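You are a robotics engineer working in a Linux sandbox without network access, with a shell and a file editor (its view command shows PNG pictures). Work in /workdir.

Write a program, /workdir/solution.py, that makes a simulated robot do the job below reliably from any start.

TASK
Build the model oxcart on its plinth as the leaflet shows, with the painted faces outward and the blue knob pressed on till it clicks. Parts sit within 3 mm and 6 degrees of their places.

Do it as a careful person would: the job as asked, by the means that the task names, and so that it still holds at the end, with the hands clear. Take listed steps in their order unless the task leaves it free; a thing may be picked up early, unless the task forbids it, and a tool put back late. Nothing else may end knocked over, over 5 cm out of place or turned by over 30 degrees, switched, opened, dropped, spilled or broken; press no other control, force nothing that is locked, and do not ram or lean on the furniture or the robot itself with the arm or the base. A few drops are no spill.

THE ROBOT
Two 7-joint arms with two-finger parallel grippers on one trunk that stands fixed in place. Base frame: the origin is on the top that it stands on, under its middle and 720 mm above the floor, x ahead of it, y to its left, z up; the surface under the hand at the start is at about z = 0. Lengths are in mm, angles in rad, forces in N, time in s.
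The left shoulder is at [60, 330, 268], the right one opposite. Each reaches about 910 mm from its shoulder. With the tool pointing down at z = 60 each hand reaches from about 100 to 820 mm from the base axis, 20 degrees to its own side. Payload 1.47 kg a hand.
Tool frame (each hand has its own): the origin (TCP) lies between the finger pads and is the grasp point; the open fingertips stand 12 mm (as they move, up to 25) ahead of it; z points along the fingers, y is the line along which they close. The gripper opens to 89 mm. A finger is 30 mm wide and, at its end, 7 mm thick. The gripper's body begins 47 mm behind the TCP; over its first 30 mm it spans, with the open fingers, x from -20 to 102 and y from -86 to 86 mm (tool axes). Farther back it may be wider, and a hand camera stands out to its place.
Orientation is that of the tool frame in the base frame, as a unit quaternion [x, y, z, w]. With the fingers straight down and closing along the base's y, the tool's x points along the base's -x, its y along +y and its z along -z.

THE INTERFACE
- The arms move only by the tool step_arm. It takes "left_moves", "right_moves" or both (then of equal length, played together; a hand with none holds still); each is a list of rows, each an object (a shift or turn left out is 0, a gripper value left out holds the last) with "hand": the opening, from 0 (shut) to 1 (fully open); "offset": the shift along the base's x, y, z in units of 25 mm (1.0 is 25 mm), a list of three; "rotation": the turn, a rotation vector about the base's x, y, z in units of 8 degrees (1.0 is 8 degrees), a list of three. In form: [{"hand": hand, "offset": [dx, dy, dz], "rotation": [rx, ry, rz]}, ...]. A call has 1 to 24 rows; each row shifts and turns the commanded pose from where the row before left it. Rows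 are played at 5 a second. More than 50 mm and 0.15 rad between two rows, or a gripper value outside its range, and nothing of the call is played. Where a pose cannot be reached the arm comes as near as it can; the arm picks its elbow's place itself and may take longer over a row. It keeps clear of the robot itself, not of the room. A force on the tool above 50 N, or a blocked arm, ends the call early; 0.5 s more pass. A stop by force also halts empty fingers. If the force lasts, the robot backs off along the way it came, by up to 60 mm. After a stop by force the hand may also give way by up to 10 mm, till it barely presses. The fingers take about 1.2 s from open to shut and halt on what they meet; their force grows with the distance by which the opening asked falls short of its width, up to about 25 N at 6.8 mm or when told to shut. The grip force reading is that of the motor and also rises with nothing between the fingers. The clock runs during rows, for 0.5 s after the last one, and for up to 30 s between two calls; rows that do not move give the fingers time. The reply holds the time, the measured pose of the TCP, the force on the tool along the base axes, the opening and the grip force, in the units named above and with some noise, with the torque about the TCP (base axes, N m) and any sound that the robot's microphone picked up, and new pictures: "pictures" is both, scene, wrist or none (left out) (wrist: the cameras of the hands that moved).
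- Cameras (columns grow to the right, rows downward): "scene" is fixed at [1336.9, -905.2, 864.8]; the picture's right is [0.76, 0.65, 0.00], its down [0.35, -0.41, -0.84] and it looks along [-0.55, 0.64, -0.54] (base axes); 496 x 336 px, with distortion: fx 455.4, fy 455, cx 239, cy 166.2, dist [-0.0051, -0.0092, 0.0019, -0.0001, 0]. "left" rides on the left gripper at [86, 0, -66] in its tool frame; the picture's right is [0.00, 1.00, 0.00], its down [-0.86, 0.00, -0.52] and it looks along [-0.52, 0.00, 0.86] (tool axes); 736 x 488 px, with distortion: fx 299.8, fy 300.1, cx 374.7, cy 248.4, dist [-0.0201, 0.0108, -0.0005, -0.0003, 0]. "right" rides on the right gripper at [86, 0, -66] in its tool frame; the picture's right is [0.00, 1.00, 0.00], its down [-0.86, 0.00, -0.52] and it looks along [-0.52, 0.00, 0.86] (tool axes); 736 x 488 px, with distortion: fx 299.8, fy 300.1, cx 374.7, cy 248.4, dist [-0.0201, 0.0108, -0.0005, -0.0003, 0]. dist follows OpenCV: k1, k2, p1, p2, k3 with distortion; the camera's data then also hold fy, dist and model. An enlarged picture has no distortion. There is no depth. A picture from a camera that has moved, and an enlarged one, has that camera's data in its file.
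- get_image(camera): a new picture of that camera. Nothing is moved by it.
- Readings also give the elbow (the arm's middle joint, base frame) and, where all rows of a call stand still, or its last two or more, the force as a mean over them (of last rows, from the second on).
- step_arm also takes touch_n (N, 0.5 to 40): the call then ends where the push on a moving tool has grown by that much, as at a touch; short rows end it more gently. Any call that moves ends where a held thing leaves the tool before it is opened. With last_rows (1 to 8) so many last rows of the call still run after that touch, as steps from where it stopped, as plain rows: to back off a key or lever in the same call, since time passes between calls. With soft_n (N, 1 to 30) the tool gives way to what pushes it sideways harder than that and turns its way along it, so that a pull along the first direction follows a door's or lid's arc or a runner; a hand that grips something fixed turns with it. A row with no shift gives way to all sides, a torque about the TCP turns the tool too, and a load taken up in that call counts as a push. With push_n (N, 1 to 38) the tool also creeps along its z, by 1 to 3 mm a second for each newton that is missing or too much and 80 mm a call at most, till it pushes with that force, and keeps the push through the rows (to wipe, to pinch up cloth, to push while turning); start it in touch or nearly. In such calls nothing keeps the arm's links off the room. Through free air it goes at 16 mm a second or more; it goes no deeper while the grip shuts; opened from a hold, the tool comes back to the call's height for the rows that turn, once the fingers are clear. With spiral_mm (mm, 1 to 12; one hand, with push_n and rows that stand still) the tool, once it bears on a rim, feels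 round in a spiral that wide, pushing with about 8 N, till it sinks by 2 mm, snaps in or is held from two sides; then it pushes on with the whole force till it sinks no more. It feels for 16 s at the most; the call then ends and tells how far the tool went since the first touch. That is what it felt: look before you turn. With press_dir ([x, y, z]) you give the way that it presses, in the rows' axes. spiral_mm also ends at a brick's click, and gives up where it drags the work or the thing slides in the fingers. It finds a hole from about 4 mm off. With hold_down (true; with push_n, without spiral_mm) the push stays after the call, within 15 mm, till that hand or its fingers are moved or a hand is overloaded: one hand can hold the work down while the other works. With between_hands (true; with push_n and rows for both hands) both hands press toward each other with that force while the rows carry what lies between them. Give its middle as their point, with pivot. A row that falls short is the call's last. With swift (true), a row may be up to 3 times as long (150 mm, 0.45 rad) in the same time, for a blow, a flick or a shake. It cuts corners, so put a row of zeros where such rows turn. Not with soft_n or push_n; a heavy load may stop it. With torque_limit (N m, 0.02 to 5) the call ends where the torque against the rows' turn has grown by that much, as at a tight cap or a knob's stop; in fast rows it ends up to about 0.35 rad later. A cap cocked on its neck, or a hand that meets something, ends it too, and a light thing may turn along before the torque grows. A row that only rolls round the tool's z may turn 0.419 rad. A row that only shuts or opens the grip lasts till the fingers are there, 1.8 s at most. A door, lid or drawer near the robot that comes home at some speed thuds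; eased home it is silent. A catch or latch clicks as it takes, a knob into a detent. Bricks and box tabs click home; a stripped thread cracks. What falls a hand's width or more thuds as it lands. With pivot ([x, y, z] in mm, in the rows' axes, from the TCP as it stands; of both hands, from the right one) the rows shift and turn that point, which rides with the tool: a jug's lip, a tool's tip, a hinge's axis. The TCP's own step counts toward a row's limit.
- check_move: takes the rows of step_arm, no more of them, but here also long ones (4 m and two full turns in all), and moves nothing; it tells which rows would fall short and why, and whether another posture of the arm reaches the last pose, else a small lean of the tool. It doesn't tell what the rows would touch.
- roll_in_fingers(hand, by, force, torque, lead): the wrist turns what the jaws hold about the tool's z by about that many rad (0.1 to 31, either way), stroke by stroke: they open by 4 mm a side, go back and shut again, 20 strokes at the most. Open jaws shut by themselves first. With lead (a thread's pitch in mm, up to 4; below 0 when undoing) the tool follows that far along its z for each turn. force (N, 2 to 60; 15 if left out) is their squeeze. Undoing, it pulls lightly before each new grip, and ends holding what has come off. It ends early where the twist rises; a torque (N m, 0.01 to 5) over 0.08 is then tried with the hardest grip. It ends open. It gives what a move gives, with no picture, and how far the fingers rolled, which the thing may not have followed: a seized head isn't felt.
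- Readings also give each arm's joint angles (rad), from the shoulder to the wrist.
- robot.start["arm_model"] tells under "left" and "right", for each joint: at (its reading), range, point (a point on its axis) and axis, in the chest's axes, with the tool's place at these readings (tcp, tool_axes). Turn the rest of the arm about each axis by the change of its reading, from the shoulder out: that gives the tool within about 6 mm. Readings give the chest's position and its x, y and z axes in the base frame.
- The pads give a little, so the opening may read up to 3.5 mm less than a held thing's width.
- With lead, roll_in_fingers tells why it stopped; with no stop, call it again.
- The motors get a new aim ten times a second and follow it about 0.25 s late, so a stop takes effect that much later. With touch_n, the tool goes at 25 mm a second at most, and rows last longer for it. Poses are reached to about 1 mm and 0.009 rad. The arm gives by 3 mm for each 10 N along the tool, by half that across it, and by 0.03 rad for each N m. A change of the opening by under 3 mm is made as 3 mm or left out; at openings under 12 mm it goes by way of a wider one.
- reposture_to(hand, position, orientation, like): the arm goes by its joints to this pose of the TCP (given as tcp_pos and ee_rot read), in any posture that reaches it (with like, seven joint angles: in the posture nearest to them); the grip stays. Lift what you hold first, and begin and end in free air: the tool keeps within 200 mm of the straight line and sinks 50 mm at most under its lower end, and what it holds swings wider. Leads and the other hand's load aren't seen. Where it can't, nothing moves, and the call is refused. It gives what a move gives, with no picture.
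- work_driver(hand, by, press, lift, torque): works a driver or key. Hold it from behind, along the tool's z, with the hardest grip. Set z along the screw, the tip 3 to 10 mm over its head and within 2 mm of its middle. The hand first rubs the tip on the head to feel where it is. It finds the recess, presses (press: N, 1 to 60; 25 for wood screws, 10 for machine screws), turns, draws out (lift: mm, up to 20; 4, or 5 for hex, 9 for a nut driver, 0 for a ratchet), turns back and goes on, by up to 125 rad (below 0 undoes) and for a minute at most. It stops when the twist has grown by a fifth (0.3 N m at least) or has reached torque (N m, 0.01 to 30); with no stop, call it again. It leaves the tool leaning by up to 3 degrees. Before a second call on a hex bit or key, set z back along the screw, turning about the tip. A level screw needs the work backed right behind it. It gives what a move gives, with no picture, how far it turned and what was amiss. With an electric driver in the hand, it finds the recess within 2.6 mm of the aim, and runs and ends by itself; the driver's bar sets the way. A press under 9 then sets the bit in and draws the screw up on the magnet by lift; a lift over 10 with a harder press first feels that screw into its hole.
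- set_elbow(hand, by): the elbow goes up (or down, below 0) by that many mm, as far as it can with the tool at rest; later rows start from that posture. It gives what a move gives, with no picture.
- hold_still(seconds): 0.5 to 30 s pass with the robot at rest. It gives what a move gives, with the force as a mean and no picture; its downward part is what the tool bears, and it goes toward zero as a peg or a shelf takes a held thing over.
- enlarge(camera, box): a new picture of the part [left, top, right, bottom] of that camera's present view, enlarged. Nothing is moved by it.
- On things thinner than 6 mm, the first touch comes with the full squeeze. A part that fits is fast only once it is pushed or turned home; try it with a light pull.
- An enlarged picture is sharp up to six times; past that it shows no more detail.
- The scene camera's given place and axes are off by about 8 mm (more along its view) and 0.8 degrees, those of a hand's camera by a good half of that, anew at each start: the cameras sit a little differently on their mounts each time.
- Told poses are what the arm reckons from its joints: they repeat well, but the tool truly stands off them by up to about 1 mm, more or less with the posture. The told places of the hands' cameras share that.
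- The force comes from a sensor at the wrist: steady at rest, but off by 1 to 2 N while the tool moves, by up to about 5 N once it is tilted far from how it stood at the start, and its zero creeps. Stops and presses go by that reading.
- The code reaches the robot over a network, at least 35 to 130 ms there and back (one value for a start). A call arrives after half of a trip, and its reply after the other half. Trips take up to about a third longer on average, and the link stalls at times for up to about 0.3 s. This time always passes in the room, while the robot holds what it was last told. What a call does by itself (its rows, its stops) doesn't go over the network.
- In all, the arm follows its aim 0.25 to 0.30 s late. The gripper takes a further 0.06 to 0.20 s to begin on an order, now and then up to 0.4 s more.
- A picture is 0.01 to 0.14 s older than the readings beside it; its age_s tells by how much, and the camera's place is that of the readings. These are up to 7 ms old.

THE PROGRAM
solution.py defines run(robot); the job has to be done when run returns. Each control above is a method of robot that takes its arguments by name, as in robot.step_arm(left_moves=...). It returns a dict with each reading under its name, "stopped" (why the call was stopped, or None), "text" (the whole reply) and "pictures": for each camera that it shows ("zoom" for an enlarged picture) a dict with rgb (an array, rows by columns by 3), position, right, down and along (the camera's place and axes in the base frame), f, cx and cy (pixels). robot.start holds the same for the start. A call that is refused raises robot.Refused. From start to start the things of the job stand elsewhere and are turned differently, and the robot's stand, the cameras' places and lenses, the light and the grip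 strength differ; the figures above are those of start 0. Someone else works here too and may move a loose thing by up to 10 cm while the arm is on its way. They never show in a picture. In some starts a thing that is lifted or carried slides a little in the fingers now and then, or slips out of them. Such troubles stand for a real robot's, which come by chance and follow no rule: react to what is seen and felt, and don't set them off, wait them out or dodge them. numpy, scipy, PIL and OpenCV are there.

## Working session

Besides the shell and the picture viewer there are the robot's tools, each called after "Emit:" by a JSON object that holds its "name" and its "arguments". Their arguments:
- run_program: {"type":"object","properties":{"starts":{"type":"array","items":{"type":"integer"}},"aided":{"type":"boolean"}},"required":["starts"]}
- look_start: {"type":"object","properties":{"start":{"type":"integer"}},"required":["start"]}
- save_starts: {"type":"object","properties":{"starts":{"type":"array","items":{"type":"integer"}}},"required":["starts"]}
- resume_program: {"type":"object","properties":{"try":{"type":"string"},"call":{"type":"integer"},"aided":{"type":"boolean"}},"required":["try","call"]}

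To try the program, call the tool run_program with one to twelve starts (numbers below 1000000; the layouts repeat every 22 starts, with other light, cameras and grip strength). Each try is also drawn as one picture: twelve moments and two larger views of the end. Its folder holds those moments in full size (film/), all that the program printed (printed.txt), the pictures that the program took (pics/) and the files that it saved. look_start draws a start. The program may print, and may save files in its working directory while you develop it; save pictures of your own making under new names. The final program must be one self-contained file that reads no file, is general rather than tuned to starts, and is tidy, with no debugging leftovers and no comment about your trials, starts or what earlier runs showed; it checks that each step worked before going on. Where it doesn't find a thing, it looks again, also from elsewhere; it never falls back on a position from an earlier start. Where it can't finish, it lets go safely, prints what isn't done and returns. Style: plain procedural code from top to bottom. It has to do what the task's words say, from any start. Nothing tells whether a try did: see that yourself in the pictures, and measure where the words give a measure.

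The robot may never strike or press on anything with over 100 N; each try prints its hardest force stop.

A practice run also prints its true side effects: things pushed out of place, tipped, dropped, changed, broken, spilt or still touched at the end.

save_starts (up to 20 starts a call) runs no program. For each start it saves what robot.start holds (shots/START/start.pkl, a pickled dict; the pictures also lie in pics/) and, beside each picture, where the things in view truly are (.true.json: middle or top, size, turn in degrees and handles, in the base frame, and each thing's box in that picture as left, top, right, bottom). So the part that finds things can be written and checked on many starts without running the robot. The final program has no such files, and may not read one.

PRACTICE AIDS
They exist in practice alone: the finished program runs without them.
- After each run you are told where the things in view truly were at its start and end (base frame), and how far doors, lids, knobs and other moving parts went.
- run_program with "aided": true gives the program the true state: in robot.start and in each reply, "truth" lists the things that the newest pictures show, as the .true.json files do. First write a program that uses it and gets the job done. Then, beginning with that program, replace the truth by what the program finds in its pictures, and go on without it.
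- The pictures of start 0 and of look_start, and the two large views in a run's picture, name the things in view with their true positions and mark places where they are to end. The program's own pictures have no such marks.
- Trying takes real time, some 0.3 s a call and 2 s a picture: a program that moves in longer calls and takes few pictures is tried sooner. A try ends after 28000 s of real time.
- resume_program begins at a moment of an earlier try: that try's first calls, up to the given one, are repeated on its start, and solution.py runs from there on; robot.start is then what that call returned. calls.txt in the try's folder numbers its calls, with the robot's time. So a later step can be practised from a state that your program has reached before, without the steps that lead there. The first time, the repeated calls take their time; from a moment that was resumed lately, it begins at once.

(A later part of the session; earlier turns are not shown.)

```bash
cd /workdir; cat src/h_plan.py
```

```text
# ---------------------------------------------------------------- choosing grips

BACK_OFF = 55.0
# For each part its holds: the point between the pads, the line of closing, the width there, and how poor a hold it is.
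HOLDS = dict(
    chassis=[((42, 0, 3), Y, 16, 0), ((60, 0, 3), Y, 16, 1)],
    wheel=[((0, 0, 45), Y, 11.4, 0), ((0, 9.5, 0), X, 28, 3), ((0, -9, 0), X, 28, 3)],
    pin=[((0, 0, 31), Y, 12.8, 0)],
    side=[((x, 0, 44), Y, 7.6, abs(x) / 50) for x in (0, 25, -25)] + [((x, 0, 25.6), Z, 51.3, 3) for x in (0, 30, -30)],
    gate=[((0, 0, 49), Y, 6.4, 0), ((0, 0, 28.4), X, 77.4, 4)] + [((x, 0, 28.4), Z, 56.8, 3) for x in (0, 20, -20)],
    sack=[((0, 0, 70), Y, 29, 0), ((0, 0, 38), Y, 48, 2)],
    bar=[((0, y, 7), axis, width, abs(y) / 60) for y in (0, 25, -25) for axis, width in ((X, 16), (Z, 11.5))],
    yoke=[((0, 0, 16), X, 15.4, 0), ((0, 0, 14.6), Z, 14, 2)] + [((0, s * 32, 16), X, 15.4, 1) for s in SIGNS]
    + [((0, s * 40, 18), Z, 12.6, 3) for s in SIGNS],
    knob=[((0, 0, 10), Y, 18.2, 0)])


@functools.lru_cache(None)
def symmetries(kind):
    """The turns that leave a part as it is."""
    if kind in SPIN_AXIS:
        return [turn(SPIN_AXIS[kind], angle) for angle in range(0, 360, 15)]
    return [np.eye(4)] if kind in ("chassis", "side") else [np.eye(4), HALF_TURN]


@functools.lru_cache(None)
def grips_of(kind):
    """The ways to take a part: each the tool's pose in the part's frame, the width, and a cost."""
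    grips = []
    for (point, axis, width, cost), sign, pitch, depth, aside in itertools.product(HOLDS[kind], SIGNS, range(0, 360, 15), (13, 9, 5), (0, 7, -7)):
        ahead = -Z if axis[2] == 0 else Y
        frame = shift(*point)
        frame[:3, :3] = np.c_[np.cross(sign * axis, ahead), sign * axis, ahead]
        if pitch == 0 if kind == "wheel" and axis is Y else sign > 0 or kind not in SPIN_AXIS:
            grips.append(dict(tool=frame @ turn(Y, pitch) @ shift(-aside, 0, depth - tip_ahead(width)), width=width,
                              cost=cost + ((13 - depth) / 8) ** 2 + abs(aside) / 14))
    return grips


def strain(hand, angles):
    """The cost of a posture: near a joint's end, with a straight wrist, or at full stretch."""
    if angles is None:
        return np.inf
    joints = arm_at(hand, angles)[2]
    excess = ((0.3 - joint_room(hand, angles)) / 0.15, (0.3 - abs(angles[5])) / 0.2, (np.linalg.norm(joints[4] - joints[0]) - 610) / 20)
    return (np.maximum(excess, 0) ** 2).sum()


def lean_cost(pose):
    return (np.arccos(np.clip(-pose[2, 2], -1, 1)) / 0.6) ** 2


def stand_at(hand, kind, grip, pose, lead, around):
    """What it costs to stand in a grip on a part at this pose, and to come or go along the lead: (cost, opening)."""
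    at = pose @ grip["tool"]
    shut, back = hand_shape(round(grip["width"])), at @ shift(0, 0, -BACK_OFF)
    cloud = np.r_[around["cloud"], carry(pose, shape_of(kind)["cloud"])]
    tight = gap_to(around["cloud"], shut, at, 4)
    if tight < 1:
        return np.inf, None
    postures = [angles_for(hand, where) for where in (at, back, shift(*lead) @ at)]
    cost = max(strain(hand, angles) for angles in postures)
    if cost == np.inf or arm_gap(hand, postures[0], around) < 15:
        return np.inf, None
    tight = min([tight] + [gap_to(around["cloud"], shut, shift(*share * lead) @ at, 4) for share in (0.2, 0.5, 1)])
    options = []
    for spare in (18, 12, 7):
        opening = min(grip["width"] + spare, WIDEST)
        gap = min(gap_to(cloud, hand_shape(round(opening)), between(at, back, share), min(tight, 4)) for share in (0, 0.25, 0.55, 1))
        options.append((cost + (18 - spare) / 20 + (4 - gap) ** 2 / 3 if gap >= 1 else np.inf, opening))
    return min(options)


def best_stand(hand, kind, grip, poses, lead, around, limit):
    """Of a part's equal poses, the one where a grip stands best, if it costs less than the limit."""
    best = dict(cost=limit, pose=None)
    for pose in sorted(poses, key=lambda pose: lean_cost(pose @ grip["tool"])):
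        cost = lean_cost(pose @ grip["tool"]) + max(pose[1, 3] * (-1 if hand == "left" else 1) + 50, 0) / 400
        if cost < best["cost"] - 0.1:
            further, opening = stand_at(hand, kind, grip, pose, lead, around)
            best = dict(cost=cost + further, pose=pose, opening=opening) if cost + further < best["cost"] else best
    return best


def fits(kind, grip):
    """Whether the hand keeps clear of the very part that it takes in this grip."""
    if "fits" not in grip:
        grip["fits"] = depth_inside(hand_shape(round(grip["width"] + 3)), carry(inverse(grip["tool"]), shape_of(kind)["cloud"])).min() > 0.2
    return grip["fits"]


def equal_poses(kind, pose):
    return [pose @ symmetry for symmetry in symmetries(kind)]


def least_lean(poses, grip):
    """The cost of the least lean that a hand has in this grip, on a part at one of these poses."""
    return (np.arccos(np.clip(-(np.array(poses)[:, 2, :3] @ grip["tool"][:3, 2]).min(), -1, 1)) / 0.6) ** 2


def grip_in(hand):
    """The grip in which a hand now holds its part."""
    thing = held_by(hand)[0]
    return dict(tool=inverse(pose_of(thing)) @ tool(hand), width=thing["width"])


def plan_fetch(things, goals=None, lead=None, ignored=(), limit=16):
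    """The best thing, hand and grip for picking one of the things up and taking it to one of the goal poses, if any are given."""
    options, best = [], None
    for thing in things:
        starts = np.array(equal_poses(thing["kind"], pose_of(thing)))
        for grip in grips_of(thing["kind"]):
            leans = least_lean(starts, grip), least_lean(goals, grip) if goals else 0
            if max(leans) < 4.5:
                options.append((grip["cost"] + sum(leans), leans[1], thing, starts, grip))
    around = {(hand, id(thing)): surroundings(hand, [thing, *ignored], False) for hand in HANDS for thing in things}
    for bound, later, thing, starts, grip in sorted(options, key=lambda option: option[0]):
        if bound > limit - 0.3:
            break
        for hand in HANDS if fits(thing["kind"], grip) else ():
            near = around[hand, id(thing)]
            stands = [best_stand(hand, thing["kind"], grip, starts, 40 * Z, near, limit - grip["cost"] - later)]
            if goals and stands[0]["pose"] is not None:
                stands.append(best_stand(hand, thing["kind"], grip, goals, lead, near, limit - grip["cost"] - stands[0]["cost"]))
            if stands[-1]["pose"] is not None:
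                limit = grip["cost"] + sum(stand["cost"] for stand in stands)
                best = dict(thing=thing, hand=hand, opening=stands[0]["opening"], width=grip["width"], cost=limit,
                            tool=inverse(pose_of(thing)) @ stands[0]["pose"] @ grip["tool"],
                            sweep=[(hand_shape(round(stand["opening"])), stand["pose"] @ grip["tool"] @ shift(0, 0, -back))
                                   for stand in stands for back in (0, 25, BACK_OFF)])
    return best


def both_can_stand(poses, but=()):
    """Whether the arms reach these poses of both tools at ease, clear of each other and of the things."""
    postures = {hand: angles_for(hand, poses[hand]) for hand in HANDS}
    if sum(strain(hand, postures[hand]) for hand in HANDS) > 1:
        return False
    return all(arm_gap(hand, postures[hand], dict(surroundings(hand, but, False), spine=arm_spine(other(hand), postures[other(hand)]))) > 15
               for hand in HANDS)


def meeting_place(thing, tools):
    """A pose of a part in the air at which both hands can stand in these grips on it, or None."""
    turns, shape = np.tile(np.eye(4), (1500, 1, 1)), shape_of(thing["kind"])
    turns[:, :3, :3] = Rotation.random(len(turns), random_state=0).as_matrix()
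    ease = sum((turns @ tools[hand])[:, :3, 2] @ (0.2, -0.7 * side, -0.7) + 0.1 * (turns @ tools[hand])[:, 2, 0] for hand, side in zip(HANDS, SIGNS))
    cloud, middle = surroundings(thing["parent"], (), False)["cloud"], pose_of(STATE["built"]["plinth"])[1, 3]
    for index, (aside, height) in itertools.product(np.argsort(-ease)[:25], ((-220, 170), (220, 190), (-170, 240), (170, 240), (0, 300))):
        pose = shift(490, middle + aside, height) @ turns[index] @ shift(*-shape["centre"])
        loads = [(shape, pose)] + [(hand_shape(60), pose @ tools[hand] @ shift(0, 0, -back)) for hand in HANDS for back in (0, 130)]
        if (all(gap_to(cloud, load, at, 35) == 35 for load, at in loads)
                and all(both_can_stand({hand: pose @ tools[hand] @ shift(0, 0, -back) for hand in HANDS}, [thing]) for back in (0, 130))):
            return pose
    return None


def plan_handover(hand, goals, lead):
    """How the other hand can take over a held part in a grip that suits the goal poses, and where; None if it cannot."""
    thing, taker, held, aloft = held_by(hand)[0], other(hand), grip_in(hand), shift(0, 0, 1000)
    kind, around = thing["kind"], surroundings(taker, [thing], False)
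    in_way = np.concatenate([carry(aloft @ held["tool"] @ shift(0, 0, -back), hand_shape(round(min(held["width"] + spare, WIDEST)))["cloud"])
                             for spare, back in ((0, 0), (12, 0), (12, 25), (12, BACK_OFF))])
    grips = sorted(grips_of(kind), key=lambda grip: grip["cost"] + least_lean(goals, grip))
    for suited, grip in itertools.product((True, False), grips):
        opening = min(grip["width"] + 14, WIDEST)
        for symmetry in symmetries(kind)[::2 if kind in SPIN_AXIS else 1] if fits(kind, grip) else ():
            at = symmetry @ grip["tool"]
            if any(gap_to(in_way, hand_shape(round(width)), aloft @ at @ shift(0, 0, -back), 5) < 5
                   for width, back in ((opening, 0), (grip["width"], 0), (opening, 25), (60, BACK_OFF), (60, 130))):
                continue
            if suited and best_stand(taker, kind, grip, goals, lead, around, 8)["pose"] is None:
                break
            meeting = meeting_place(thing, {hand: held["tool"], taker: at})
            if meeting is not None:
                return dict(thing=thing, hand=taker, opening=opening, width=grip["width"], tool=at, meeting=meeting, cost=grip["cost"])
    return None


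def plan_rest(hand):
    """Where a hand can set down what it holds: on level ground, well away from the cart and the other things."""
    kind, grip, around = held_by(hand)[0]["kind"], grip_in(hand), surroundings(hand, (), False)
    radius, options = shape_of(kind)["radius"], []
    busy = surroundings(hand, [thing for thing in STATE["things"] if thing["kind"] not in ("plinth", "floor", "leaflet")], False)["cloud"]
    for spot in np.mgrid[270:690 - radius:25, radius - 530:530 - radius:25].reshape(2, -1).T:
        levels = [ground_level(spot + (radius + 6) * np.array(corner)) for corner in QUARTERS]
        room = min(cdist([spot], around["cloud"][around["cloud"][:, 2] > levels[0] + 3, :2]).min() - 15, cdist([spot], busy[::4, :2]).min() - 70) - radius
        if np.ptp(levels) < 1.5 and room > 0:
            options.append((np.linalg.norm(spot - tool(hand)[:2, 3]) - 8 * min(room, 45), np.r_[spot, levels[0]]))
    for _, spot in sorted(options, key=lambda option: option[0])[:40:3]:
        lowest = [min(equal_poses(kind, rest), key=lambda pose: lean_cost(pose @ grip["tool"])) for rest in rests_of(kind)]
        stand = best_stand(hand, kind, grip, [shift(*spot) @ turn(Z, yaw) @ rest for rest in lowest for yaw in range(0, 360, 45)], 40 * Z, around, 8)
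        if stand["pose"] is not None:
            return stand
    return None
```

```bash
cd /workdir; cat src/i_job.py
```

```text
# ---------------------------------------------------------------- taking and placing parts

# The leaflet's steps: the part's name, which ends with its kind, what it sits on, and its pose there.
STEPS = [("chassis", "plinth", shift(-50, 0, 72)),
         ("left wheel", "chassis", shift(0, 66, 0)), ("right wheel", "chassis", HALF_TURN @ shift(0, 66, 0)),
         ("left pin", "chassis", shift(0, 87, -11.5)), ("right pin", "chassis", shift(0, -87, -11.5)),
         ("floor", "chassis", shift(0, 0, 11)),
         ("left side", "floor", shift(0, 44.5, 10)), ("right side", "floor", HALF_TURN @ shift(0, 44.5, 10)),
         ("front gate", "floor", shift(62, 0, 10) @ turn(Z, 90)), ("rear gate", "floor", shift(-62, 0, 10) @ turn(Z, 90)),
         ("front sack", "floor", shift(27.7, 0, 10)), ("rear sack", "floor", shift(-27.7, 0, 10)),
         ("front bar", "floor", shift(62, 0, 67.3)), ("rear bar", "floor", shift(-62, 0, 67.3)),
         ("yoke", "chassis", shift(176.1, 0, 3)), ("knob", "chassis", shift(176.1, 0, 24.6))]
# From a part's place to where it just comes free, in its own axes.
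ENTRY = dict(chassis=12 * Z, wheel=44.6 * Y, pin=19.5 * Z, floor=9.6 * Z, side=9.5 * Z, gate=57 * Z, sack=57 * Z, bar=12.2 * Z,
             yoke=25.5 * Z, knob=11.5 * Z)
# How loosely a part sits in its place, and in the fingers.
PLAY = dict(chassis=slack(0.3, (0.5, 0.3, 0.4)), wheel=slack((0.3, 1.5, 0.3), 1), pin=slack((0.3, 0.3, 0.5), 1), floor=slack(0.3, (0.3, 1, 0.3)),
            side=slack(0.3, (1, 0.2, 0.2)), gate=slack(0.6, 0.7), sack=slack((2, 2, 0.3), 0.5), bar=slack(0.5, 0.4),
            yoke=slack(0.4, (2, 1, 3)), knob=slack((0.3, 0.3, 3), 1))
IN_HAND = slack((2, 0.3, 2), (0.6, 4, 0.6))


def family_of(thing):
    """A thing with all that it sits on and all that sits on these."""
    return [member for member in STATE["things"] if root_of(member) is root_of(thing)]


def loose_parts(*kinds):
    return [thing for thing in STATE["things"] if thing["kind"] in kinds and not among(thing, STATE["built"].values())]


def lose(thing, why):
    """Notes that a thing has to be looked for again."""
    seat(thing, None, pose_of(thing), FREE)["lost"] = True
    raise Trouble(f"the {thing['kind']} {why}")


def refit(views, things, reaches=(5, 3, 2, 1.5, 1)):
    adjust(views, things, things + errors_in(views), reaches)


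def make_sure_of(thing, views, spread, frame):
    """Whether the views show a thing where it is thought to be, or else within the spread of that, in the given frame."""
    if agreement(thing, views)[0] < 0.7:
        pose, scenes = pose_of(thing), [known_scene(view, thing) for view in views]
        guesses = [(likeness(thing, views), thing["step"])]
        for share in (0.5, 1, 1):
            set_pose(thing, best_pose_near(shape_of(thing["kind"]), pose, frame, share * spread, scenes)[1])
            adjust(views, [thing], [thing], (5, 3, 2, 1.5, 1))
            guesses.append((likeness(thing, views), thing["step"]))
        thing["step"] = max(guesses, key=lambda guess: guess[0])[1]
    return likeness(thing, views) > CONVINCING


def check_hold(hand):
    for thing in held_by(hand):
        if STATE["stances"][hand]["width"] < max(thing["width"] - 9, 1.5):
            lose(thing, "slipped out of the fingers")


def take(plan):
    """Takes a part, from where it lies or out of the other hand, and draws it clear."""
    hand, thing = plan["hand"], plan["thing"]
    giver = other(hand) if held_by(other(hand)) else None
    park(hand if giver else other(hand))
    set_width(hand, max(plan["opening"], 60))
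    if giver:
        travel(giver, plan["meeting"] @ grip_in(giver)["tool"])
        travel(hand, pose_of(thing) @ plan["tool"] @ shift(0, 0, -130))
    travel(hand, pose_of(thing) @ plan["tool"] @ shift(0, 0, -BACK_OFF))
    views = [look(hand)] + [look(giver) for _ in held_by(other(hand))]
    check_hold(other(hand))
    refit(views, family_of(thing))
    if not make_sure_of(thing, views, slack(3, 4), shift(*centre_of(thing))) and not giver:
        lose(thing, "is not where it was")
    set_width(hand, plan["opening"])
    goal = pose_of(thing) @ plan["tool"]
    go(hand, goal @ shift(0, 0, -30), 12)
    move({hand: goal}, 3, touch_n=6)
    if apart(tool(hand), goal)[0] > 3 or not max(plan["width"] - 7, 1.5) < set_width(hand, 0) < plan["width"] + 4:
        set_width(hand, plan["opening"])
        go(hand, goal @ shift(0, 0, -BACK_OFF), 12)
        if giver:
            raise Trouble(f"the {thing['kind']} could not be handed over")
        lose(thing, "did not come between the fingers")
    slid, former = untwist(inverse(tool(hand)) @ goal) * (1, 0, 1, 0, 1, 0), thing.get("width")
    seat(thing, hand, twist(slid) @ inverse(plan["tool"]), IN_HAND)["width"] = plan["width"]
    if giver:
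        set_width(giver, former + 12)
        go(giver, aim_of(giver) @ shift(0, 0, -130), 12)
    else:
        go(hand, shift(0, 0, 40) @ aim_of(hand), 6)
    check_hold(hand)


def let_go(hand, opening, parent, place):
    """Opens the fingers and draws them back from a part, which then sits on the parent at about this place."""
    thing = held_by(hand)[0]
    last = pose_of(thing)
    set_width(hand, opening)
    set_pose(seat(thing, parent, place, slack(3, 4)), last)
    go(hand, aim_of(hand) @ shift(0, 0, -BACK_OFF), 10)


def put_down(hand):
    """Sets what a hand holds on a free spot."""
    stand = plan_rest(hand)
    if stand is None:
        raise Trouble(f"there is no free spot for the {held_by(hand)[0]['kind']}")
    goal = stand["pose"] @ grip_in(hand)["tool"]
    park(other(hand))
    travel(hand, shift(0, 0, 30) @ goal)
    move({hand: shift(0, 0, -6) @ goal}, 2, touch_n=3)
    let_go(hand, stand["opening"], None, stand["pose"])


def clear_away(sweep, but=None, margin=3):
    """Sets aside the loose parts that lie within these (shape, pose) pairs. Returns whether there were any."""
    things = [thing for thing in loose_parts(*HOLDS) if thing["parent"] is None and thing is not but]
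    things = [thing for thing in things if any(depth_inside(shape, carry(inverse(pose) @ pose_of(thing), shape_of(thing["kind"])["cloud"])).min() < margin
                                               for shape, pose in sweep)]
    for thing in things:
        plan = plan_fetch([thing])
        if plan is None:
            raise Trouble(f"a {thing['kind']} is in the way and there is no grip on it")
        take(plan)
        put_down(plan["hand"])
    return bool(things)


def fetch(kind, goals, lead):
    """Picks up a part of this kind, if possible in a grip that suits its place."""
    parts, others = loose_parts(kind), [thing for thing in loose_parts(*HOLDS) if thing["parent"] is None]
    clear_away([(shape_of(kind), shift(*share * lead) @ goals[0]) for share in (0, 0.3, 0.6, 1)], parts[0] if len(parts) == 1 else None)
    for _ in range(3):
        plan = (plan_fetch(parts, goals, lead + 15 * Z) or plan_fetch(parts, goals, lead + 15 * Z, others)
                or plan_fetch(parts) or plan_fetch(parts, ignored=others))
        if plan is None:
            lose(parts[0], "cannot be gripped as it seems to lie")
        if not clear_away(plan["sweep"], plan["thing"]):
            break
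    take(plan)


def watch_cart(hand, thing, spot):
    """Fits the cart and a part at it to new pictures. With a spot, the other hand's camera looks there too."""
    views, plinth = [look(hand)] + ([] if spot is None else [look(other(hand), spot)]), STATE["built"]["plinth"]
    check_hold(hand)
    refit(views, list(STATE["built"].values()) + [thing])
    if thing["parent"] == hand:
        make_sure_of(thing, views, slack((6, 0.3, 6), (0.5, 12, 0.5)), tool(hand))
    if not any(likeness(built, views) > CONVINCING for built in STATE["built"].values()):
        lose(plinth, "is not where it was")
    return views


def push_home(hand, kind, aim, way):
    """Pushes the part in a hand along the way into its place, harder once it has entered. Returns how far short it stays."""
    for _ in range(3):
        move({hand: aim(0.0 if kind == "wheel" else -1.0)}, 1.5, touch_n=4)
        call("hold_still", seconds=0.5)
        short = (aim(0) - tool(hand))[:3, 3] @ way
        if not 1.2 < short < np.linalg.norm(ENTRY[kind]) - 2.5:
            break
    return short


def insert(hand, stand, name, parent):
    """Carries the part in a hand to its place on the cart, pushes it home and lets go."""
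    thing = held_by(hand)[0]
    kind, place = thing["kind"], inverse(pose_of(parent)) @ stand["pose"]
    lead, depth, nudge = stand["pose"][:3, :3] @ ENTRY[kind], np.linalg.norm(ENTRY[kind]), np.zeros(3)

    def aim(short):
        return pose_of(parent) @ place @ shift(*short * unit(ENTRY[kind]) + nudge) @ inverse(pose_of(thing)) @ tool(hand)

    park(other(hand))
    travel(hand, shift(0, 0, 18) @ aim(depth + 4))
    targets = np.r_[carry(stand["pose"] @ shift(*ENTRY[kind]), shape_of(kind)["skin"][:30, :3]), [stand["pose"][:3, 3] + lead + Z] * 10]
    spot = targets.mean(0) if go_and_see(other(hand), targets, [carry(tool(hand), CAMERA_AT)], (250, 320, 390)) else None
    watch_cart(hand, thing, spot)
    if apart(aim(0), stand["pose"] @ grip_in(hand)["tool"])[0] > 6 or load_gap(hand, aim(depth + 4), surroundings(hand), 1) < 0:
        raise Trouble(f"the {kind} or the cart has shifted")
    for attempt in range(6):
        go(hand, aim(depth + 4), 8)
        watch_cart(hand, thing, spot)
        nudge = np.cross(unit(ENTRY[kind]), STATE["dice"].normal(0, 0.25 * attempt, 3))
        go(hand, aim(depth + 3), 8)
        if push_home(hand, kind, aim, -unit(lead)) < (depth - 2.5 if kind == "knob" else 1.5):
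            let_go(hand, stand["opening"], parent, place)
            return confirm(hand, thing, name, spot)
    go(hand, aim(depth + 4), 8)
    put_down(hand)
    lose(thing, "does not go into its place")


def confirm(hand, thing, name, spot):
    """Checks in new pictures that a part sits in its place, and counts it as built."""
    set_width(hand, 60)
    views = watch_cart(hand, thing, spot)
    if not make_sure_of(thing, views, slack(4, 6), shift(*centre_of(thing))):
        lose(thing, "is not to be seen in its place")
    distance, angle = apart(twist(thing["step"] * ((1, 1, 0, 1, 1, 1) if name == "knob" else 1)), np.eye(4))
    if distance > 2.5 or angle > 5:
        seat(thing, None, pose_of(thing), slack(3, 4))
        raise Trouble(f"the {name} does not sit in its place")
    thing["slack"] = PLAY[thing["kind"]]
    STATE["built"][name] = thing


def fit_part(name, parent, place):
    """Brings a part to its place with one hand, changing hands where the first grip does not suit."""
    kind = name.split()[-1]
    goals, lead = equal_poses(kind, pose_of(parent) @ place), (pose_of(parent) @ place)[:3, :3] @ ENTRY[kind]
    if not any(held_by(hand) for hand in HANDS):
        fetch(kind, goals, lead)
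    for _ in range(3):
        hand = next(hand for hand in HANDS if held_by(hand))
        stand = best_stand(hand, kind, grip_in(hand), goals, lead + 15 * Z, surroundings(hand, (), False), 18)
        if stand["pose"] is not None:
            return insert(hand, stand, name, parent)
        plan = plan_handover(hand, goals, lead + 15 * Z)
        if plan is None:
            break
        take(plan)
    put_down(next(hand for hand in HANDS if held_by(hand)))
    raise Trouble(f"no grip was found in which the {kind} can be set in")
```

```bash
cd /workdir; cat src/j_floor.py src/k_knob.py src/z_run.py
```

```text
# ---------------------------------------------------------------- the floor, which is too wide for one hand

FINGERTIP = DOWN @ shift(0, 0, -tip_ahead(0))


def floor_hands(pose, spare):
    """Both hands with shut fingers at the two ends of the floor, the left one at the end that lies ahead and to the left."""
    pose = max(equal_poses("floor", pose), key=lambda equal: equal[0, 0] + equal[1, 0])
    at_end = shift(83 + spare, 0, 5.3) @ turn(Y, 3) @ turn(Z, -90) @ FINGERTIP
    return dict(left=pose @ at_end, right=pose @ HALF_TURN @ at_end)


def see_floor(floor, views):
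    """Fits the loose floor to these views."""
    seat(floor, None, pose_of(floor), slack((20, 20, 1), (1, 1, 20)))
    refit(views, [floor])
    if not make_sure_of(floor, views, slack((10, 3, 0.5), (0.5, 0.5, 3)), pose_of(floor)):
        lose(floor, "is not where it was")


def drag_floor(floor):
    """Draws the floor away from its tray's rim with a fingertip, to make room for a hand behind it."""
    hand, tray = "left", pose_of(next(thing for thing in STATE["things"] if thing["kind"] == "body_tray"))
    for attempt in range(5):
        in_tray = (inverse(tray) @ pose_of(floor))[:3, 3]
        if in_tray[0] > 21.5 or np.linalg.norm(in_tray - (0, 0, 16)) > 40:
            return
        way = shift(*(25.5 - in_tray[0]) * tray[:3, 0])
        clear_away([(shape_of("floor"), way @ pose_of(floor))])
        press = tray @ shift(31 + max(in_tray[0], 0) * 0.8, in_tray[1], 26) @ turn(Z, -90) @ FINGERTIP
        park(other(hand))
        set_width(hand, 0)
        travel(hand, shift(0, 0, 45) @ press)
        see_floor(floor, [look(hand)])
        go(hand, shift(0, 0, 4) @ press, 12)
        move({hand: shift(0, 0, -4) @ press}, 1, touch_n=3)
        move({hand: shift(0, 0, -3 - attempt) @ aim_of(hand)})
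        move({hand: way @ aim_of(hand)}, 3)
        go(hand, shift(0, 0, 48) @ aim_of(hand), 15)
        set_pose(floor, shift(*-2 * tray[:3, 0]) @ way @ pose_of(floor))
        see_floor(floor, [look(hand)])
    raise Trouble("the floor does not come away from the tray's rim")


def floor_forces(zero):
    """How hard the hands squeeze the floor, and how hard something under it pushes back."""
    call("hold_still", seconds=0.5)
    left, right = (STATE["stances"][hand]["force"] - zero[hand] for hand in HANDS)
    return (left - right) @ unit((tool("left") - tool("right"))[:3, 3]) / 2, (left + right)[2]


def squeeze_floor(floor):
    """Takes the floor between the backs of both hands' fingers. Returns the hands' force readings without it."""
    clear_away([(hand_shape(0), pose) for spare in (0, 4) for pose in floor_hands(pose_of(floor), spare).values()], margin=1)
    park("left")
    for hand in ("right", "left"):
        set_width(hand, 0)
        travel(hand, shift(0, 0, 40) @ floor_hands(pose_of(floor), 2)[hand])
    see_floor(floor, [look(hand) for hand in HANDS])
    pose, goals = pose_of(floor), floor_hands(pose_of(floor), 2)
    move({hand: shift(0, 0, 16) @ goals[hand] for hand in HANDS}, 10, touch_n=12)
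    move(goals, 2, touch_n=5)
    if max((tool(hand) - goals[hand])[2, 3] for hand in HANDS) > 2.5:
        move({hand: shift(0, 0, 40) @ goals[hand] for hand in HANDS}, 10)
        lose(floor, "leaves the fingers no room")
    call("hold_still", seconds=0.5)
    zero, along = {hand: STATE["stances"][hand]["force"] for hand in HANDS}, unit((goals["left"] - goals["right"])[:3, 3])
    for _ in range(8):
        missing = 13 - floor_forces(zero)[0]
        if missing < 2:
            break
        move({hand: shift(*-side * min(missing / 3.5, 2.5) * along) @ aim_of(hand) for hand, side in zip(HANDS, SIGNS)}, 1)
    pose = shift(*((tool("left") + tool("right"))[:3, 3] / 2 - pose[:3, 3]) @ along * along) @ pose
    seat(floor, "left", inverse(tool("left")) @ pose, slack((2, 1, 2), (1, 2, 1)))
    return zero


def carry_floor(floor, goal, pace, zero):
    """Moves the floor to a pose between both hands. Returns how hard something pushes it up there."""
    start, aims = pose_of(floor), {hand: aim_of(hand) for hand in HANDS}
    pieces = int(apart(start, goal)[1] / 10) + 1
    for piece in range(1, pieces + 1):
        if move({hand: between(start, goal, piece / pieces) @ inverse(start) @ aims[hand] for hand in HANDS}, pace):
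            break
    squeeze, support = floor_forces(zero)
    if squeeze < 4:
        raise Trouble("the floor slipped from between the hands")
    return support


def lower_floor(floor, chassis, place, zero):
    """Lowers the floor onto the chassis' pegs. Returns whether they entered its holes."""
    for attempt in range(6):
        nudge = shift(*STATE["dice"].normal(0, 0.25 * attempt, 2))
        for height in (16, 13, 13):
            views = [look(hand) for hand in HANDS]
            refit(views, list(STATE["built"].values()) + [floor])
            make_sure_of(floor, views, slack((1, 5, 3), (6, 1, 2)), pose_of(floor))
            carry_floor(floor, pose_of(chassis) @ place @ shift(0, 0, height) @ nudge, 8, zero)
        if all(carry_floor(floor, pose_of(chassis) @ place @ shift(0, 0, height) @ nudge, 2, zero) < 6 for height in (7, 4)):
            carry_floor(floor, pose_of(chassis) @ place @ shift(0, 0, 0.5), 2, zero)
            return True
        carry_floor(floor, pose_of(chassis) @ place @ shift(0, 0, 16), 4, zero)
    return False


def lay_floor(name, chassis, place):
    """Sets the floor on the chassis, or back where it lay if it will not go on."""
    floor, laid = loose_parts("floor")[0], False
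    drag_floor(floor)
    zero = squeeze_floor(floor)
    start = pose_of(floor)
    place = min(equal_poses("floor", place), key=lambda equal: apart(start, pose_of(chassis) @ equal)[1])
    way = [start, shift(0, 0, 20) @ start, shift(0, 0, 150 - start[2, 3]) @ start, pose_of(chassis) @ place @ shift(0, 0, 67)]
    try:
        for pose, pace in zip(way[1:], (5, 15, 15)):
            carry_floor(floor, pose, pace, zero)
        laid = lower_floor(floor, chassis, place, zero)
        for pose in [] if laid else way[::-1]:
            carry_floor(floor, pose, 8, zero)
    finally:
        pose, along = pose_of(floor), unit((tool("left") - tool("right"))[:3, 3])
        seat(floor, None, pose, FREE)["lost"] = not laid
        move({hand: shift(*side * 6 * along) @ tool(hand) for hand, side in zip(HANDS, SIGNS)}, 2)
        move({hand: shift(0, 0, 70) @ aim_of(hand) for hand in HANDS}, 15)
    if not laid:
        raise Trouble("the floor does not go onto its pegs")
    confirm("left", set_pose(seat(floor, chassis, place, slack(3, 4)), pose), name, None)


# ---------------------------------------------------------------- pressing the knob home

def plan_press(knob_top, bar_top):
    """Which hand presses the knob, and the poses of both: the other one leans on the tie bar next to it."""
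    shut, options = hand_shape(0), []
    cloud = surroundings("left", (), False)["cloud"]
    for hand, lean, toward, heading, own in itertools.product(HANDS, (15, 25), range(0, 360, 45), range(0, 360, 90), range(0, 360, 90)):
        holding = bar_top @ turn(Z, toward) @ turn(Y, lean) @ turn(Z, heading) @ FINGERTIP
        options.append((lean + STATE["dice"].normal(0, 3), hand, {hand: knob_top @ turn(Z, own) @ FINGERTIP, other(hand): holding}))
    for _, hand, poses in sorted(options, key=lambda option: option[0]):
        beside = np.concatenate([carry(shift(0, 0, rise) @ poses[hand], shut["cloud"]) for rise in (-60, 0, 60)])
        if (gap_to(beside, shut, poses[other(hand)], 20) == 20 and gap_to(cloud, shut, shift(0, 0, 9) @ poses[other(hand)], 2) == 2
                and all(both_can_stand({each: shift(0, 0, rise) @ poses[each] for each in HANDS}) for rise in (0, 45))):
            return hand, poses
    raise Trouble("the hands cannot both get at the cart")


def press_knob():
    """Presses on the knob, harder and harder till it clicks, while the other hand keeps the cart from tipping."""
    chassis, knob = pose_of(STATE["built"]["chassis"]), STATE["built"]["knob"]
    rise = (inverse(chassis) @ pose_of(knob))[2, 3]
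    hand, poses = plan_press(chassis @ shift(176.1, 0, rise + 20.6), chassis @ shift(62, 0, 89.8))
    order = sorted(HANDS, key=lambda each: poses[each][0, 3])
    park(order[1])
    for each in order:
        set_width(each, 0)
        travel(each, shift(0, 0, 45) @ poses[each])
    for each, press in ((other(hand), 4), (hand, 0)):
        go(each, shift(0, 0, 12) @ poses[each], 12)
        move({each: shift(0, 0, -10) @ poses[each]}, 1.5, touch_n=3)
        move({each: shift(0, 0, -press) @ aim_of(each)}, 1)
    for _ in range(24):
        move({hand: shift(0, 0, -1.2) @ aim_of(hand)})
        call("hold_still", seconds=0.5)
        if STATE["stances"][hand]["force"][2] > 38:
            break
    for each in (hand, other(hand)):
        go(each, shift(0, 0, 45) @ poses[each], 15)


# ---------------------------------------------------------------- the job

def begin(robot):
    chest = shift(*robot.start["chest position"])
    chest[:3, :3] = np.transpose(robot.start["chest axes"])
    STATE.update(robot=robot, arms=robot.start["arm_model"], chest=chest, things=[], built={}, stances={}, gains={},
                 dice=np.random.default_rng(0), mounts={hand: dict(step=np.zeros(6), slack=MOUNT_SLACK) for hand in HANDS},
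                 errors={hand: dict(step=np.zeros(6), slack=STANCE_SLACK) for hand in HANDS})
    note_readings(robot.start)
    STATE.update(lenses={}, aims={hand: STATE["stances"][hand]["told"] for hand in HANDS})


def withdraw(hand):
    """Draws a hand that stands close to something back or up, whichever is freer."""
    around, start = surroundings(hand), tool(hand)
    if load_gap(hand, start, around, 25) < 25:
        ways = [shift(0, 0, 60) @ start, start @ shift(0, 0, -60)]
        go(hand, max(ways, key=lambda way: sum(load_gap(hand, between(start, way, share), around, 25) for share in (0.2, 0.5, 1))), 12)


def recover(kind):
    """Sets things right after a trouble, so that the step with a part of this kind can be tried again."""
    call("hold_still", seconds=1.5)
    for hand in HANDS:
        check_hold(hand)
    for hand in HANDS:
        withdraw(hand)
    for hand in HANDS:
        if any(thing["kind"] != kind for thing in held_by(hand)):
            put_down(hand)
    for thing in STATE["things"]:
        if thing.get("lost"):
            find_again(thing)


def build(name, parent, place):
    """One step of the leaflet, with all that may have to be done over again."""
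    trouble = None
    for _ in range(12):
        try:
            if trouble:
                recover(name.split()[-1])
            if name not in STATE["built"]:
                (lay_floor if name == "floor" else fit_part)(name, STATE["built"][parent], place)
            if name == "knob":
                press_knob()
            return
        except Trouble as new_trouble:
            trouble = new_trouble
    raise trouble


def run(robot):
    begin(robot)
    try:
        survey()
        for name, parent, place in STEPS:
            if name not in STATE["built"]:
                build(name, parent, place)
        for hand in HANDS:
            park(hand)
    except Trouble as trouble:
        print("Not done:", trouble)
```

```bash
cd /workdir; cat src/c_vision.py src/d_fit.py
```

```text
# ---------------------------------------------------------------- pictures

CAMERA_AT = np.array([86.0, 0.0, -66.0])


def make_view(hand, picture, stances):
    """A picture without distortion, with how both hands stood when it was taken."""
    lens = np.array([[picture["f"], 0, picture["cx"] - 0.5], [0, picture.get("fy", picture["f"]), picture["cy"] - 0.5], [0, 0, 1]])
    rgb = picture["rgb"]
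    if "dist" in picture:
        maps = cv2.initUndistortRectifyMap(lens, np.array(picture["dist"]), None, lens, rgb.shape[1::-1], cv2.CV_32FC1)
        rgb = cv2.remap(rgb, *maps, cv2.INTER_LINEAR, borderMode=cv2.BORDER_REPLICATE)
    on_tool, axes = shift(*CAMERA_AT), np.c_[picture["right"], picture["down"], picture["along"]]
    on_tool[:3, :3] = stances[hand]["told"][:3, :3].T @ Rotation.from_matrix(axes).as_matrix()
    return dict(hand=hand, rgb=cv2.GaussianBlur(rgb.astype(np.float32), (0, 0), 0.7), lens=lens, stances=dict(stances), on_tool=on_tool)


def tool_pose(stance):
    """Where a tool truly stands: the told pose with the small error that the pictures reveal."""
    return stance["told"] @ twist(stance["error"]["step"])


def camera_pose(view):
    return tool_pose(view["stances"][view["hand"]]) @ view["on_tool"] @ twist(STATE["mounts"][view["hand"]]["step"])


def project(view, to_camera, points):
    """Pixels of points, given the pose of their frame in the camera's frame."""
    rays = points @ (view["lens"] @ to_camera[:3, :3]).T + view["lens"] @ to_camera[:3, 3]
    return rays[..., :2] / np.maximum(rays[..., 2:], 1.0)


def in_picture(view, pixels, margin=3):
    rows, columns = view["rgb"].shape[:2]
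    return (pixels > margin).all(-1) & (pixels[..., 0] < columns - margin) & (pixels[..., 1] < rows - margin)


def sample(image, pixels):
    pixels = pixels.astype(np.float32)
    return cv2.remap(image, pixels, None, cv2.INTER_LINEAR, borderMode=cv2.BORDER_REPLICATE)


def hidden(points, eye, blockers):
    """Which points cannot be seen from the eye for these (shape, pose) pairs."""
    covered = np.zeros(len(points), bool)
    lengths = np.linalg.norm(eye - points, axis=1)
    rays = (eye - points) / lengths[:, None]
    for shape, pose in blockers:
        to_centre = carry(pose, shape["centre"]) - points
        nearest = np.clip(dot(to_centre, rays), 0, lengths)[:, None] * rays
        near = np.flatnonzero(~covered & (np.linalg.norm(to_centre - nearest, axis=1) < shape["radius"]))
        if len(near):
            normals = pose[:3, :3] @ shape["planes"][:, :3].T
            gaps = (points[near] - pose[:3, 3]) @ normals + shape["planes"][:, 3] + 0.15
            rates = rays[near] @ normals
            crossings = -gaps / np.where(np.abs(rates) < 1e-9, 1e-9, rates)
            enter = np.maximum.reduceat(np.where(rates < -1e-9, crossings, 0.3), shape["first_plane"], axis=1)
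            leave = np.minimum.reduceat(np.where(rates >= -1e-9, crossings, 1e9), shape["first_plane"], axis=1)
            covered[near] = (np.maximum(enter, 0.3) < np.minimum(leave, lengths[near, None])).any(1)
    return covered


def outline(shape, pose, view, blockers):
    """The points of a shape's edges that a view shows, and for each the direction across the edge."""
    to_camera = inverse(camera_pose(view)) @ pose
    eye = inverse(to_camera)[:3, 3]
    edges = shape["edges"]
    sight = unit(eye - edges[:, :3])
    first, second = dot(sight, edges[:, 6:9]), dot(sight, edges[:, 9:12])
    rim = (first > 0) != (second > 0)
    crease = (np.minimum(first, second) > 0.15) & (dot(edges[:, 6:9], edges[:, 9:12]) < 0.75) & (edges[:, 14] == 0)
    keep = (rim | crease) & (edges[:, 13] > 0)
    edges, rim, sight = edges[keep], rim[keep], sight[keep]
    middle = unit(edges[:, 6:9] + edges[:, 9:12])
    across = unit(np.cross(edges[:, 3:6], sight))
    across *= np.where(dot(across, middle) < 0, -1, 1)[:, None]
    rounding = np.where(rim[:, None], across, middle) - middle / np.maximum(dot(middle, edges[:, 6:9]), 0.3)[:, None]
    points = edges[:, :3] + edges[:, 12:13] * rounding
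    keep = np.flatnonzero(in_picture(view, project(view, to_camera, points)))
    keep = keep[~hidden(carry(pose, edges[keep, :3]), carry(pose, eye), [(shape, pose)] + blockers)]
    return dict(points=points[keep], across=across[keep], along=edges[keep, 3:6], rim=rim[keep],
                paint=edges[keep, 13].astype(int), pixel=np.linalg.norm(eye - points[keep], axis=1) / view["lens"][0, 0])


def find_edges(view, to_camera, line, reach):
    """For each outline point: how far off (mm) the likeliest edge of the picture lies, and how clear it is."""
    half = int(np.clip(2 * reach / np.median(line["pixel"]), 4, 60))
    steps = np.arange(-half - 6, half + 7) / 2
    probes = line["points"][:, None] + (line["pixel"][:, None] * steps)[..., None] * line["across"][:, None]
    aside = (1.2 * line["pixel"][:, None] * line["along"])[:, None]
    colours = sum(sample(view["rgb"], project(view, to_camera, probes + k * aside)) for k in (-1, 0, 1)) / 3
    chances = paint_chances()[line["paint"][:, None], colour_bins(view["hand"], colours)]
    inside, outside = (chances[:, :-12] + chances[:, 3:-9]) / 2, (chances[:, 12:] + chances[:, 9:-3]) / 2
    fitting = np.where(line["rim"][:, None], np.maximum(inside - outside, 0.3 * inside), 0.5 * np.minimum(inside, outside))
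    fitting = np.where(line["paint"][:, None] > 1, 0.1 + 0.9 * fitting, 0.4)
    slope = np.linalg.norm(colours[:, 6:-4] - colours[:, 4:-6], axis=2) / (colours[:, 5:-5].mean(2) + 40)
    before, here, after = slope[:, :-2], slope[:, 1:-1], slope[:, 2:]
    steps = steps[6:-6]
    worth = ((here > before) & (here >= after)) * np.minimum(here, 0.15) * fitting * np.exp(-5 * (steps / half) ** 2)
    best = np.arange(len(worth)), worth.argmax(1)
    finer = (before - after)[best] / np.minimum((before + after - 2 * here)[best], -1e-6) / 4
    clarity = np.clip((here[best] - 0.025) / 0.08, 0, 1) * (worth[best] > 0)
    return (steps[best[1]] + np.clip(finer, -0.5, 0.5)) * line["pixel"], clarity, fitting[best]


# ---------------------------------------------------------------- fitting things to pictures

def slack(shifts, degrees):
    """How far a pose may plausibly be off: mm along and degrees about the three axes."""
    return np.r_[np.broadcast_to(shifts, 3), np.radians(np.broadcast_to(degrees, 3))]


FREE, RESTING = slack(20, 20), slack((20, 20, 0.5), (0.4, 0.4, 20))
STANCE_SLACK, MOUNT_SLACK = slack(0.45, 0.08), slack((4, 4, 8), 0.5)
SPIN_AXIS = dict(wheel=Y, pin=Z, sack=Z, knob=Z)


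def seat(thing, parent, pose, play):
    """Ties a thing to its parent: None for the table, a hand's name, or another thing."""
    thing.update(parent=parent, seat=pose, step=np.zeros(6), slack=play)
    return thing


def step_frame(thing, stances=None):
    """The frame in which a thing's step from its seat counts: its parent's axes at its own origin."""
    parent = thing["parent"]
    if parent is None:
        frame = np.eye(4)
    elif isinstance(parent, str):
        frame = tool_pose((stances or STATE["stances"])[parent])
    else:
        frame = pose_of(parent, stances)
    return frame @ shift(*thing["seat"][:3, 3])


def pose_of(thing, stances=None):
    return step_frame(thing, stances) @ twist(thing["step"]) @ shift(*-thing["seat"][:3, 3]) @ thing["seat"]


def set_pose(thing, pose):
    """Puts a thing at a pose, keeping its seat."""
    thing["step"] = untwist(inverse(step_frame(thing)) @ pose @ inverse(thing["seat"]) @ shift(*thing["seat"][:3, 3]))
    return thing


def centre_of(thing):
    return carry(pose_of(thing), shape_of(thing["kind"])["centre"])


def root_of(thing):
    """The lowest of the things on which a thing sits."""
    return root_of(thing["parent"]) if isinstance(thing["parent"], dict) else thing


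def among(thing, things):
    return any(thing is member for member in things)


def blockers_in(view, but=None):
    """The shapes and poses of all that may hide something in this view."""
    stances = view["stances"]
    return ([(hand_shape(round(stance["width"]), hand != view["hand"]), tool_pose(stance)) for hand, stance in stances.items()]
            + [(shape_of(thing["kind"]), pose_of(thing, stances))
               for thing in STATE["things"] if thing is not but and not root_of(thing).get("lost")])


def seen_outline(thing, view):
    """The outline of a thing in a view, or None where it is too far off or too little of it shows."""
    pose, shape = pose_of(thing, view["stances"]), shape_of(thing["kind"])
    centre = carry(inverse(camera_pose(view)) @ pose, shape["centre"])
    if np.linalg.norm(centre) > 560 + shape["radius"] or np.linalg.norm(centre[:2]) > 1.5 * centre[2] + 1.8 * shape["radius"]:
        return None
    line = outline(shape, pose, view, [] if thing["kind"] == "fingers" else blockers_in(view, thing))
    return line if len(line["points"]) > 4 else None


def movers_of(thing, view):
    """Every unknown that moves a thing in a view: (unknown, frame of its step, sign)."""
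    stances = view["stances"]
    own = stances[view["hand"]]
    movers = [(STATE["mounts"][view["hand"]], camera_pose(view), -1), (own["error"], tool_pose(own), -1)]
    while isinstance(thing, dict):
        movers.append((thing, shift(*pose_of(thing, stances)[:3, 3] - step_frame(thing, stances)[:3, 3]) @ step_frame(thing, stances), 1))
        thing = thing["parent"]
    return movers + ([(stances[thing]["error"], tool_pose(stances[thing]), 1)] if thing else [])


def adjust(views, things, unknowns, reaches, more=()):
    """Moves the unknowns (things, tool errors, camera mounts) till the things' outlines lie on the pictures' edges.

    Each reach is how far (mm) one round looks for edges; more holds further (view, thing) pairs.
    Returns each unknown's remaining uncertainty.
    """
    columns = {id(unknown): slice(6 * i, 6 * i + 6) for i, unknown in enumerate(unknowns)}
    stiffness = np.concatenate([unknown["slack"] for unknown in unknowns]) ** -2
    for reach in reaches:
        matrix, pull = np.diag(stiffness), -stiffness * np.concatenate([unknown["step"] for unknown in unknowns])
        for view, thing in [*itertools.product(views, things), *more]:
            line = seen_outline(thing, view)
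            if line is None:
                continue
            pose = pose_of(thing, view["stances"])
            gaps, clarity, fitting = find_edges(view, inverse(camera_pose(view)) @ pose, line, reach)
            weights = clarity * fitting / ((1.5 * line["pixel"]) ** 2 + 0.25 ** 2)
            weights /= (1 + (gaps / np.maximum(reach / 4, 0.6 * line["pixel"])) ** 2) ** 1.5
            points, across = carry(pose, line["points"]), line["across"] @ pose[:3, :3].T
            slopes = []
            for unknown, frame, sign in movers_of(thing, view):
                if id(unknown) in columns:
                    rates = np.c_[across @ frame[:3, :3], np.cross(points - frame[:3, 3], across) @ frame[:3, :3]]
                    slopes.append((columns[id(unknown)], sign * rates))
            for rows, first in slopes:
                pull[rows] += first.T @ (weights * gaps)
                for others, second in slopes:
                    matrix[rows, others] += first.T @ (weights[:, None] * second)
        for unknown in unknowns:
            if unknown.get("kind") in SPIN_AXIS:
                spin = np.r_[0, 0, 0, (twist(unknown["step"]) @ unknown["seat"])[:3, :3] @ SPIN_AXIS[unknown["kind"]]]
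                matrix[columns[id(unknown)], columns[id(unknown)]] += 1e8 * np.outer(spin, spin)
        change = np.linalg.solve(matrix, pull)
        for unknown in unknowns:
            step, further = unknown["step"], change[columns[id(unknown)]]
            unknown["step"] = np.r_[step[:3] + further[:3], untwist(twist(further) @ twist(step))[3:]]
    return np.sqrt(np.diag(np.linalg.inv(matrix))).reshape(-1, 6)


def errors_in(views):
    """The errors of the told tool poses that bear on these views, each once."""
    return list({id(stance["error"]): stance["error"] for view in views for stance in view["stances"].values()}.values())


def calibrate_on_fingers(views):
    """Finds how a camera sits on its hand from where the open fingers stand in all of its pictures."""
    view = dict(views[0], rgb=np.sort([np.minimum(view["rgb"], 120) for view in views], axis=0)[-3:].mean(0))
    fingers, mount = seat(dict(kind="fingers"), view["hand"], np.eye(4), FREE), STATE["mounts"][view["hand"]]
    line = seen_outline(fingers, view)
    points, across = line["points"][line["rim"]], line["across"][line["rim"]]
    light = np.log(view["rgb"].max(2) + 10)

    def contrast(offset):
        to_camera = inverse(view["on_tool"] @ shift(*offset))
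        inner, outer = (sample(light, project(view, to_camera, points[None] + k * across)) for k in (-1.5, 1.5))
        return np.minimum(outer - inner, 0.6).mean()

    offsets = list(itertools.product(np.arange(-15, 16, 1.5), np.arange(-15, 16, 1.5), np.arange(-27, 28, 3.0)))
    mount["step"] = np.r_[max(offsets, key=contrast), 0, 0, 0]
    adjust([view], [fingers], [mount], (2.5, 2, 1.5, 1, 1))
    return view, fingers
```

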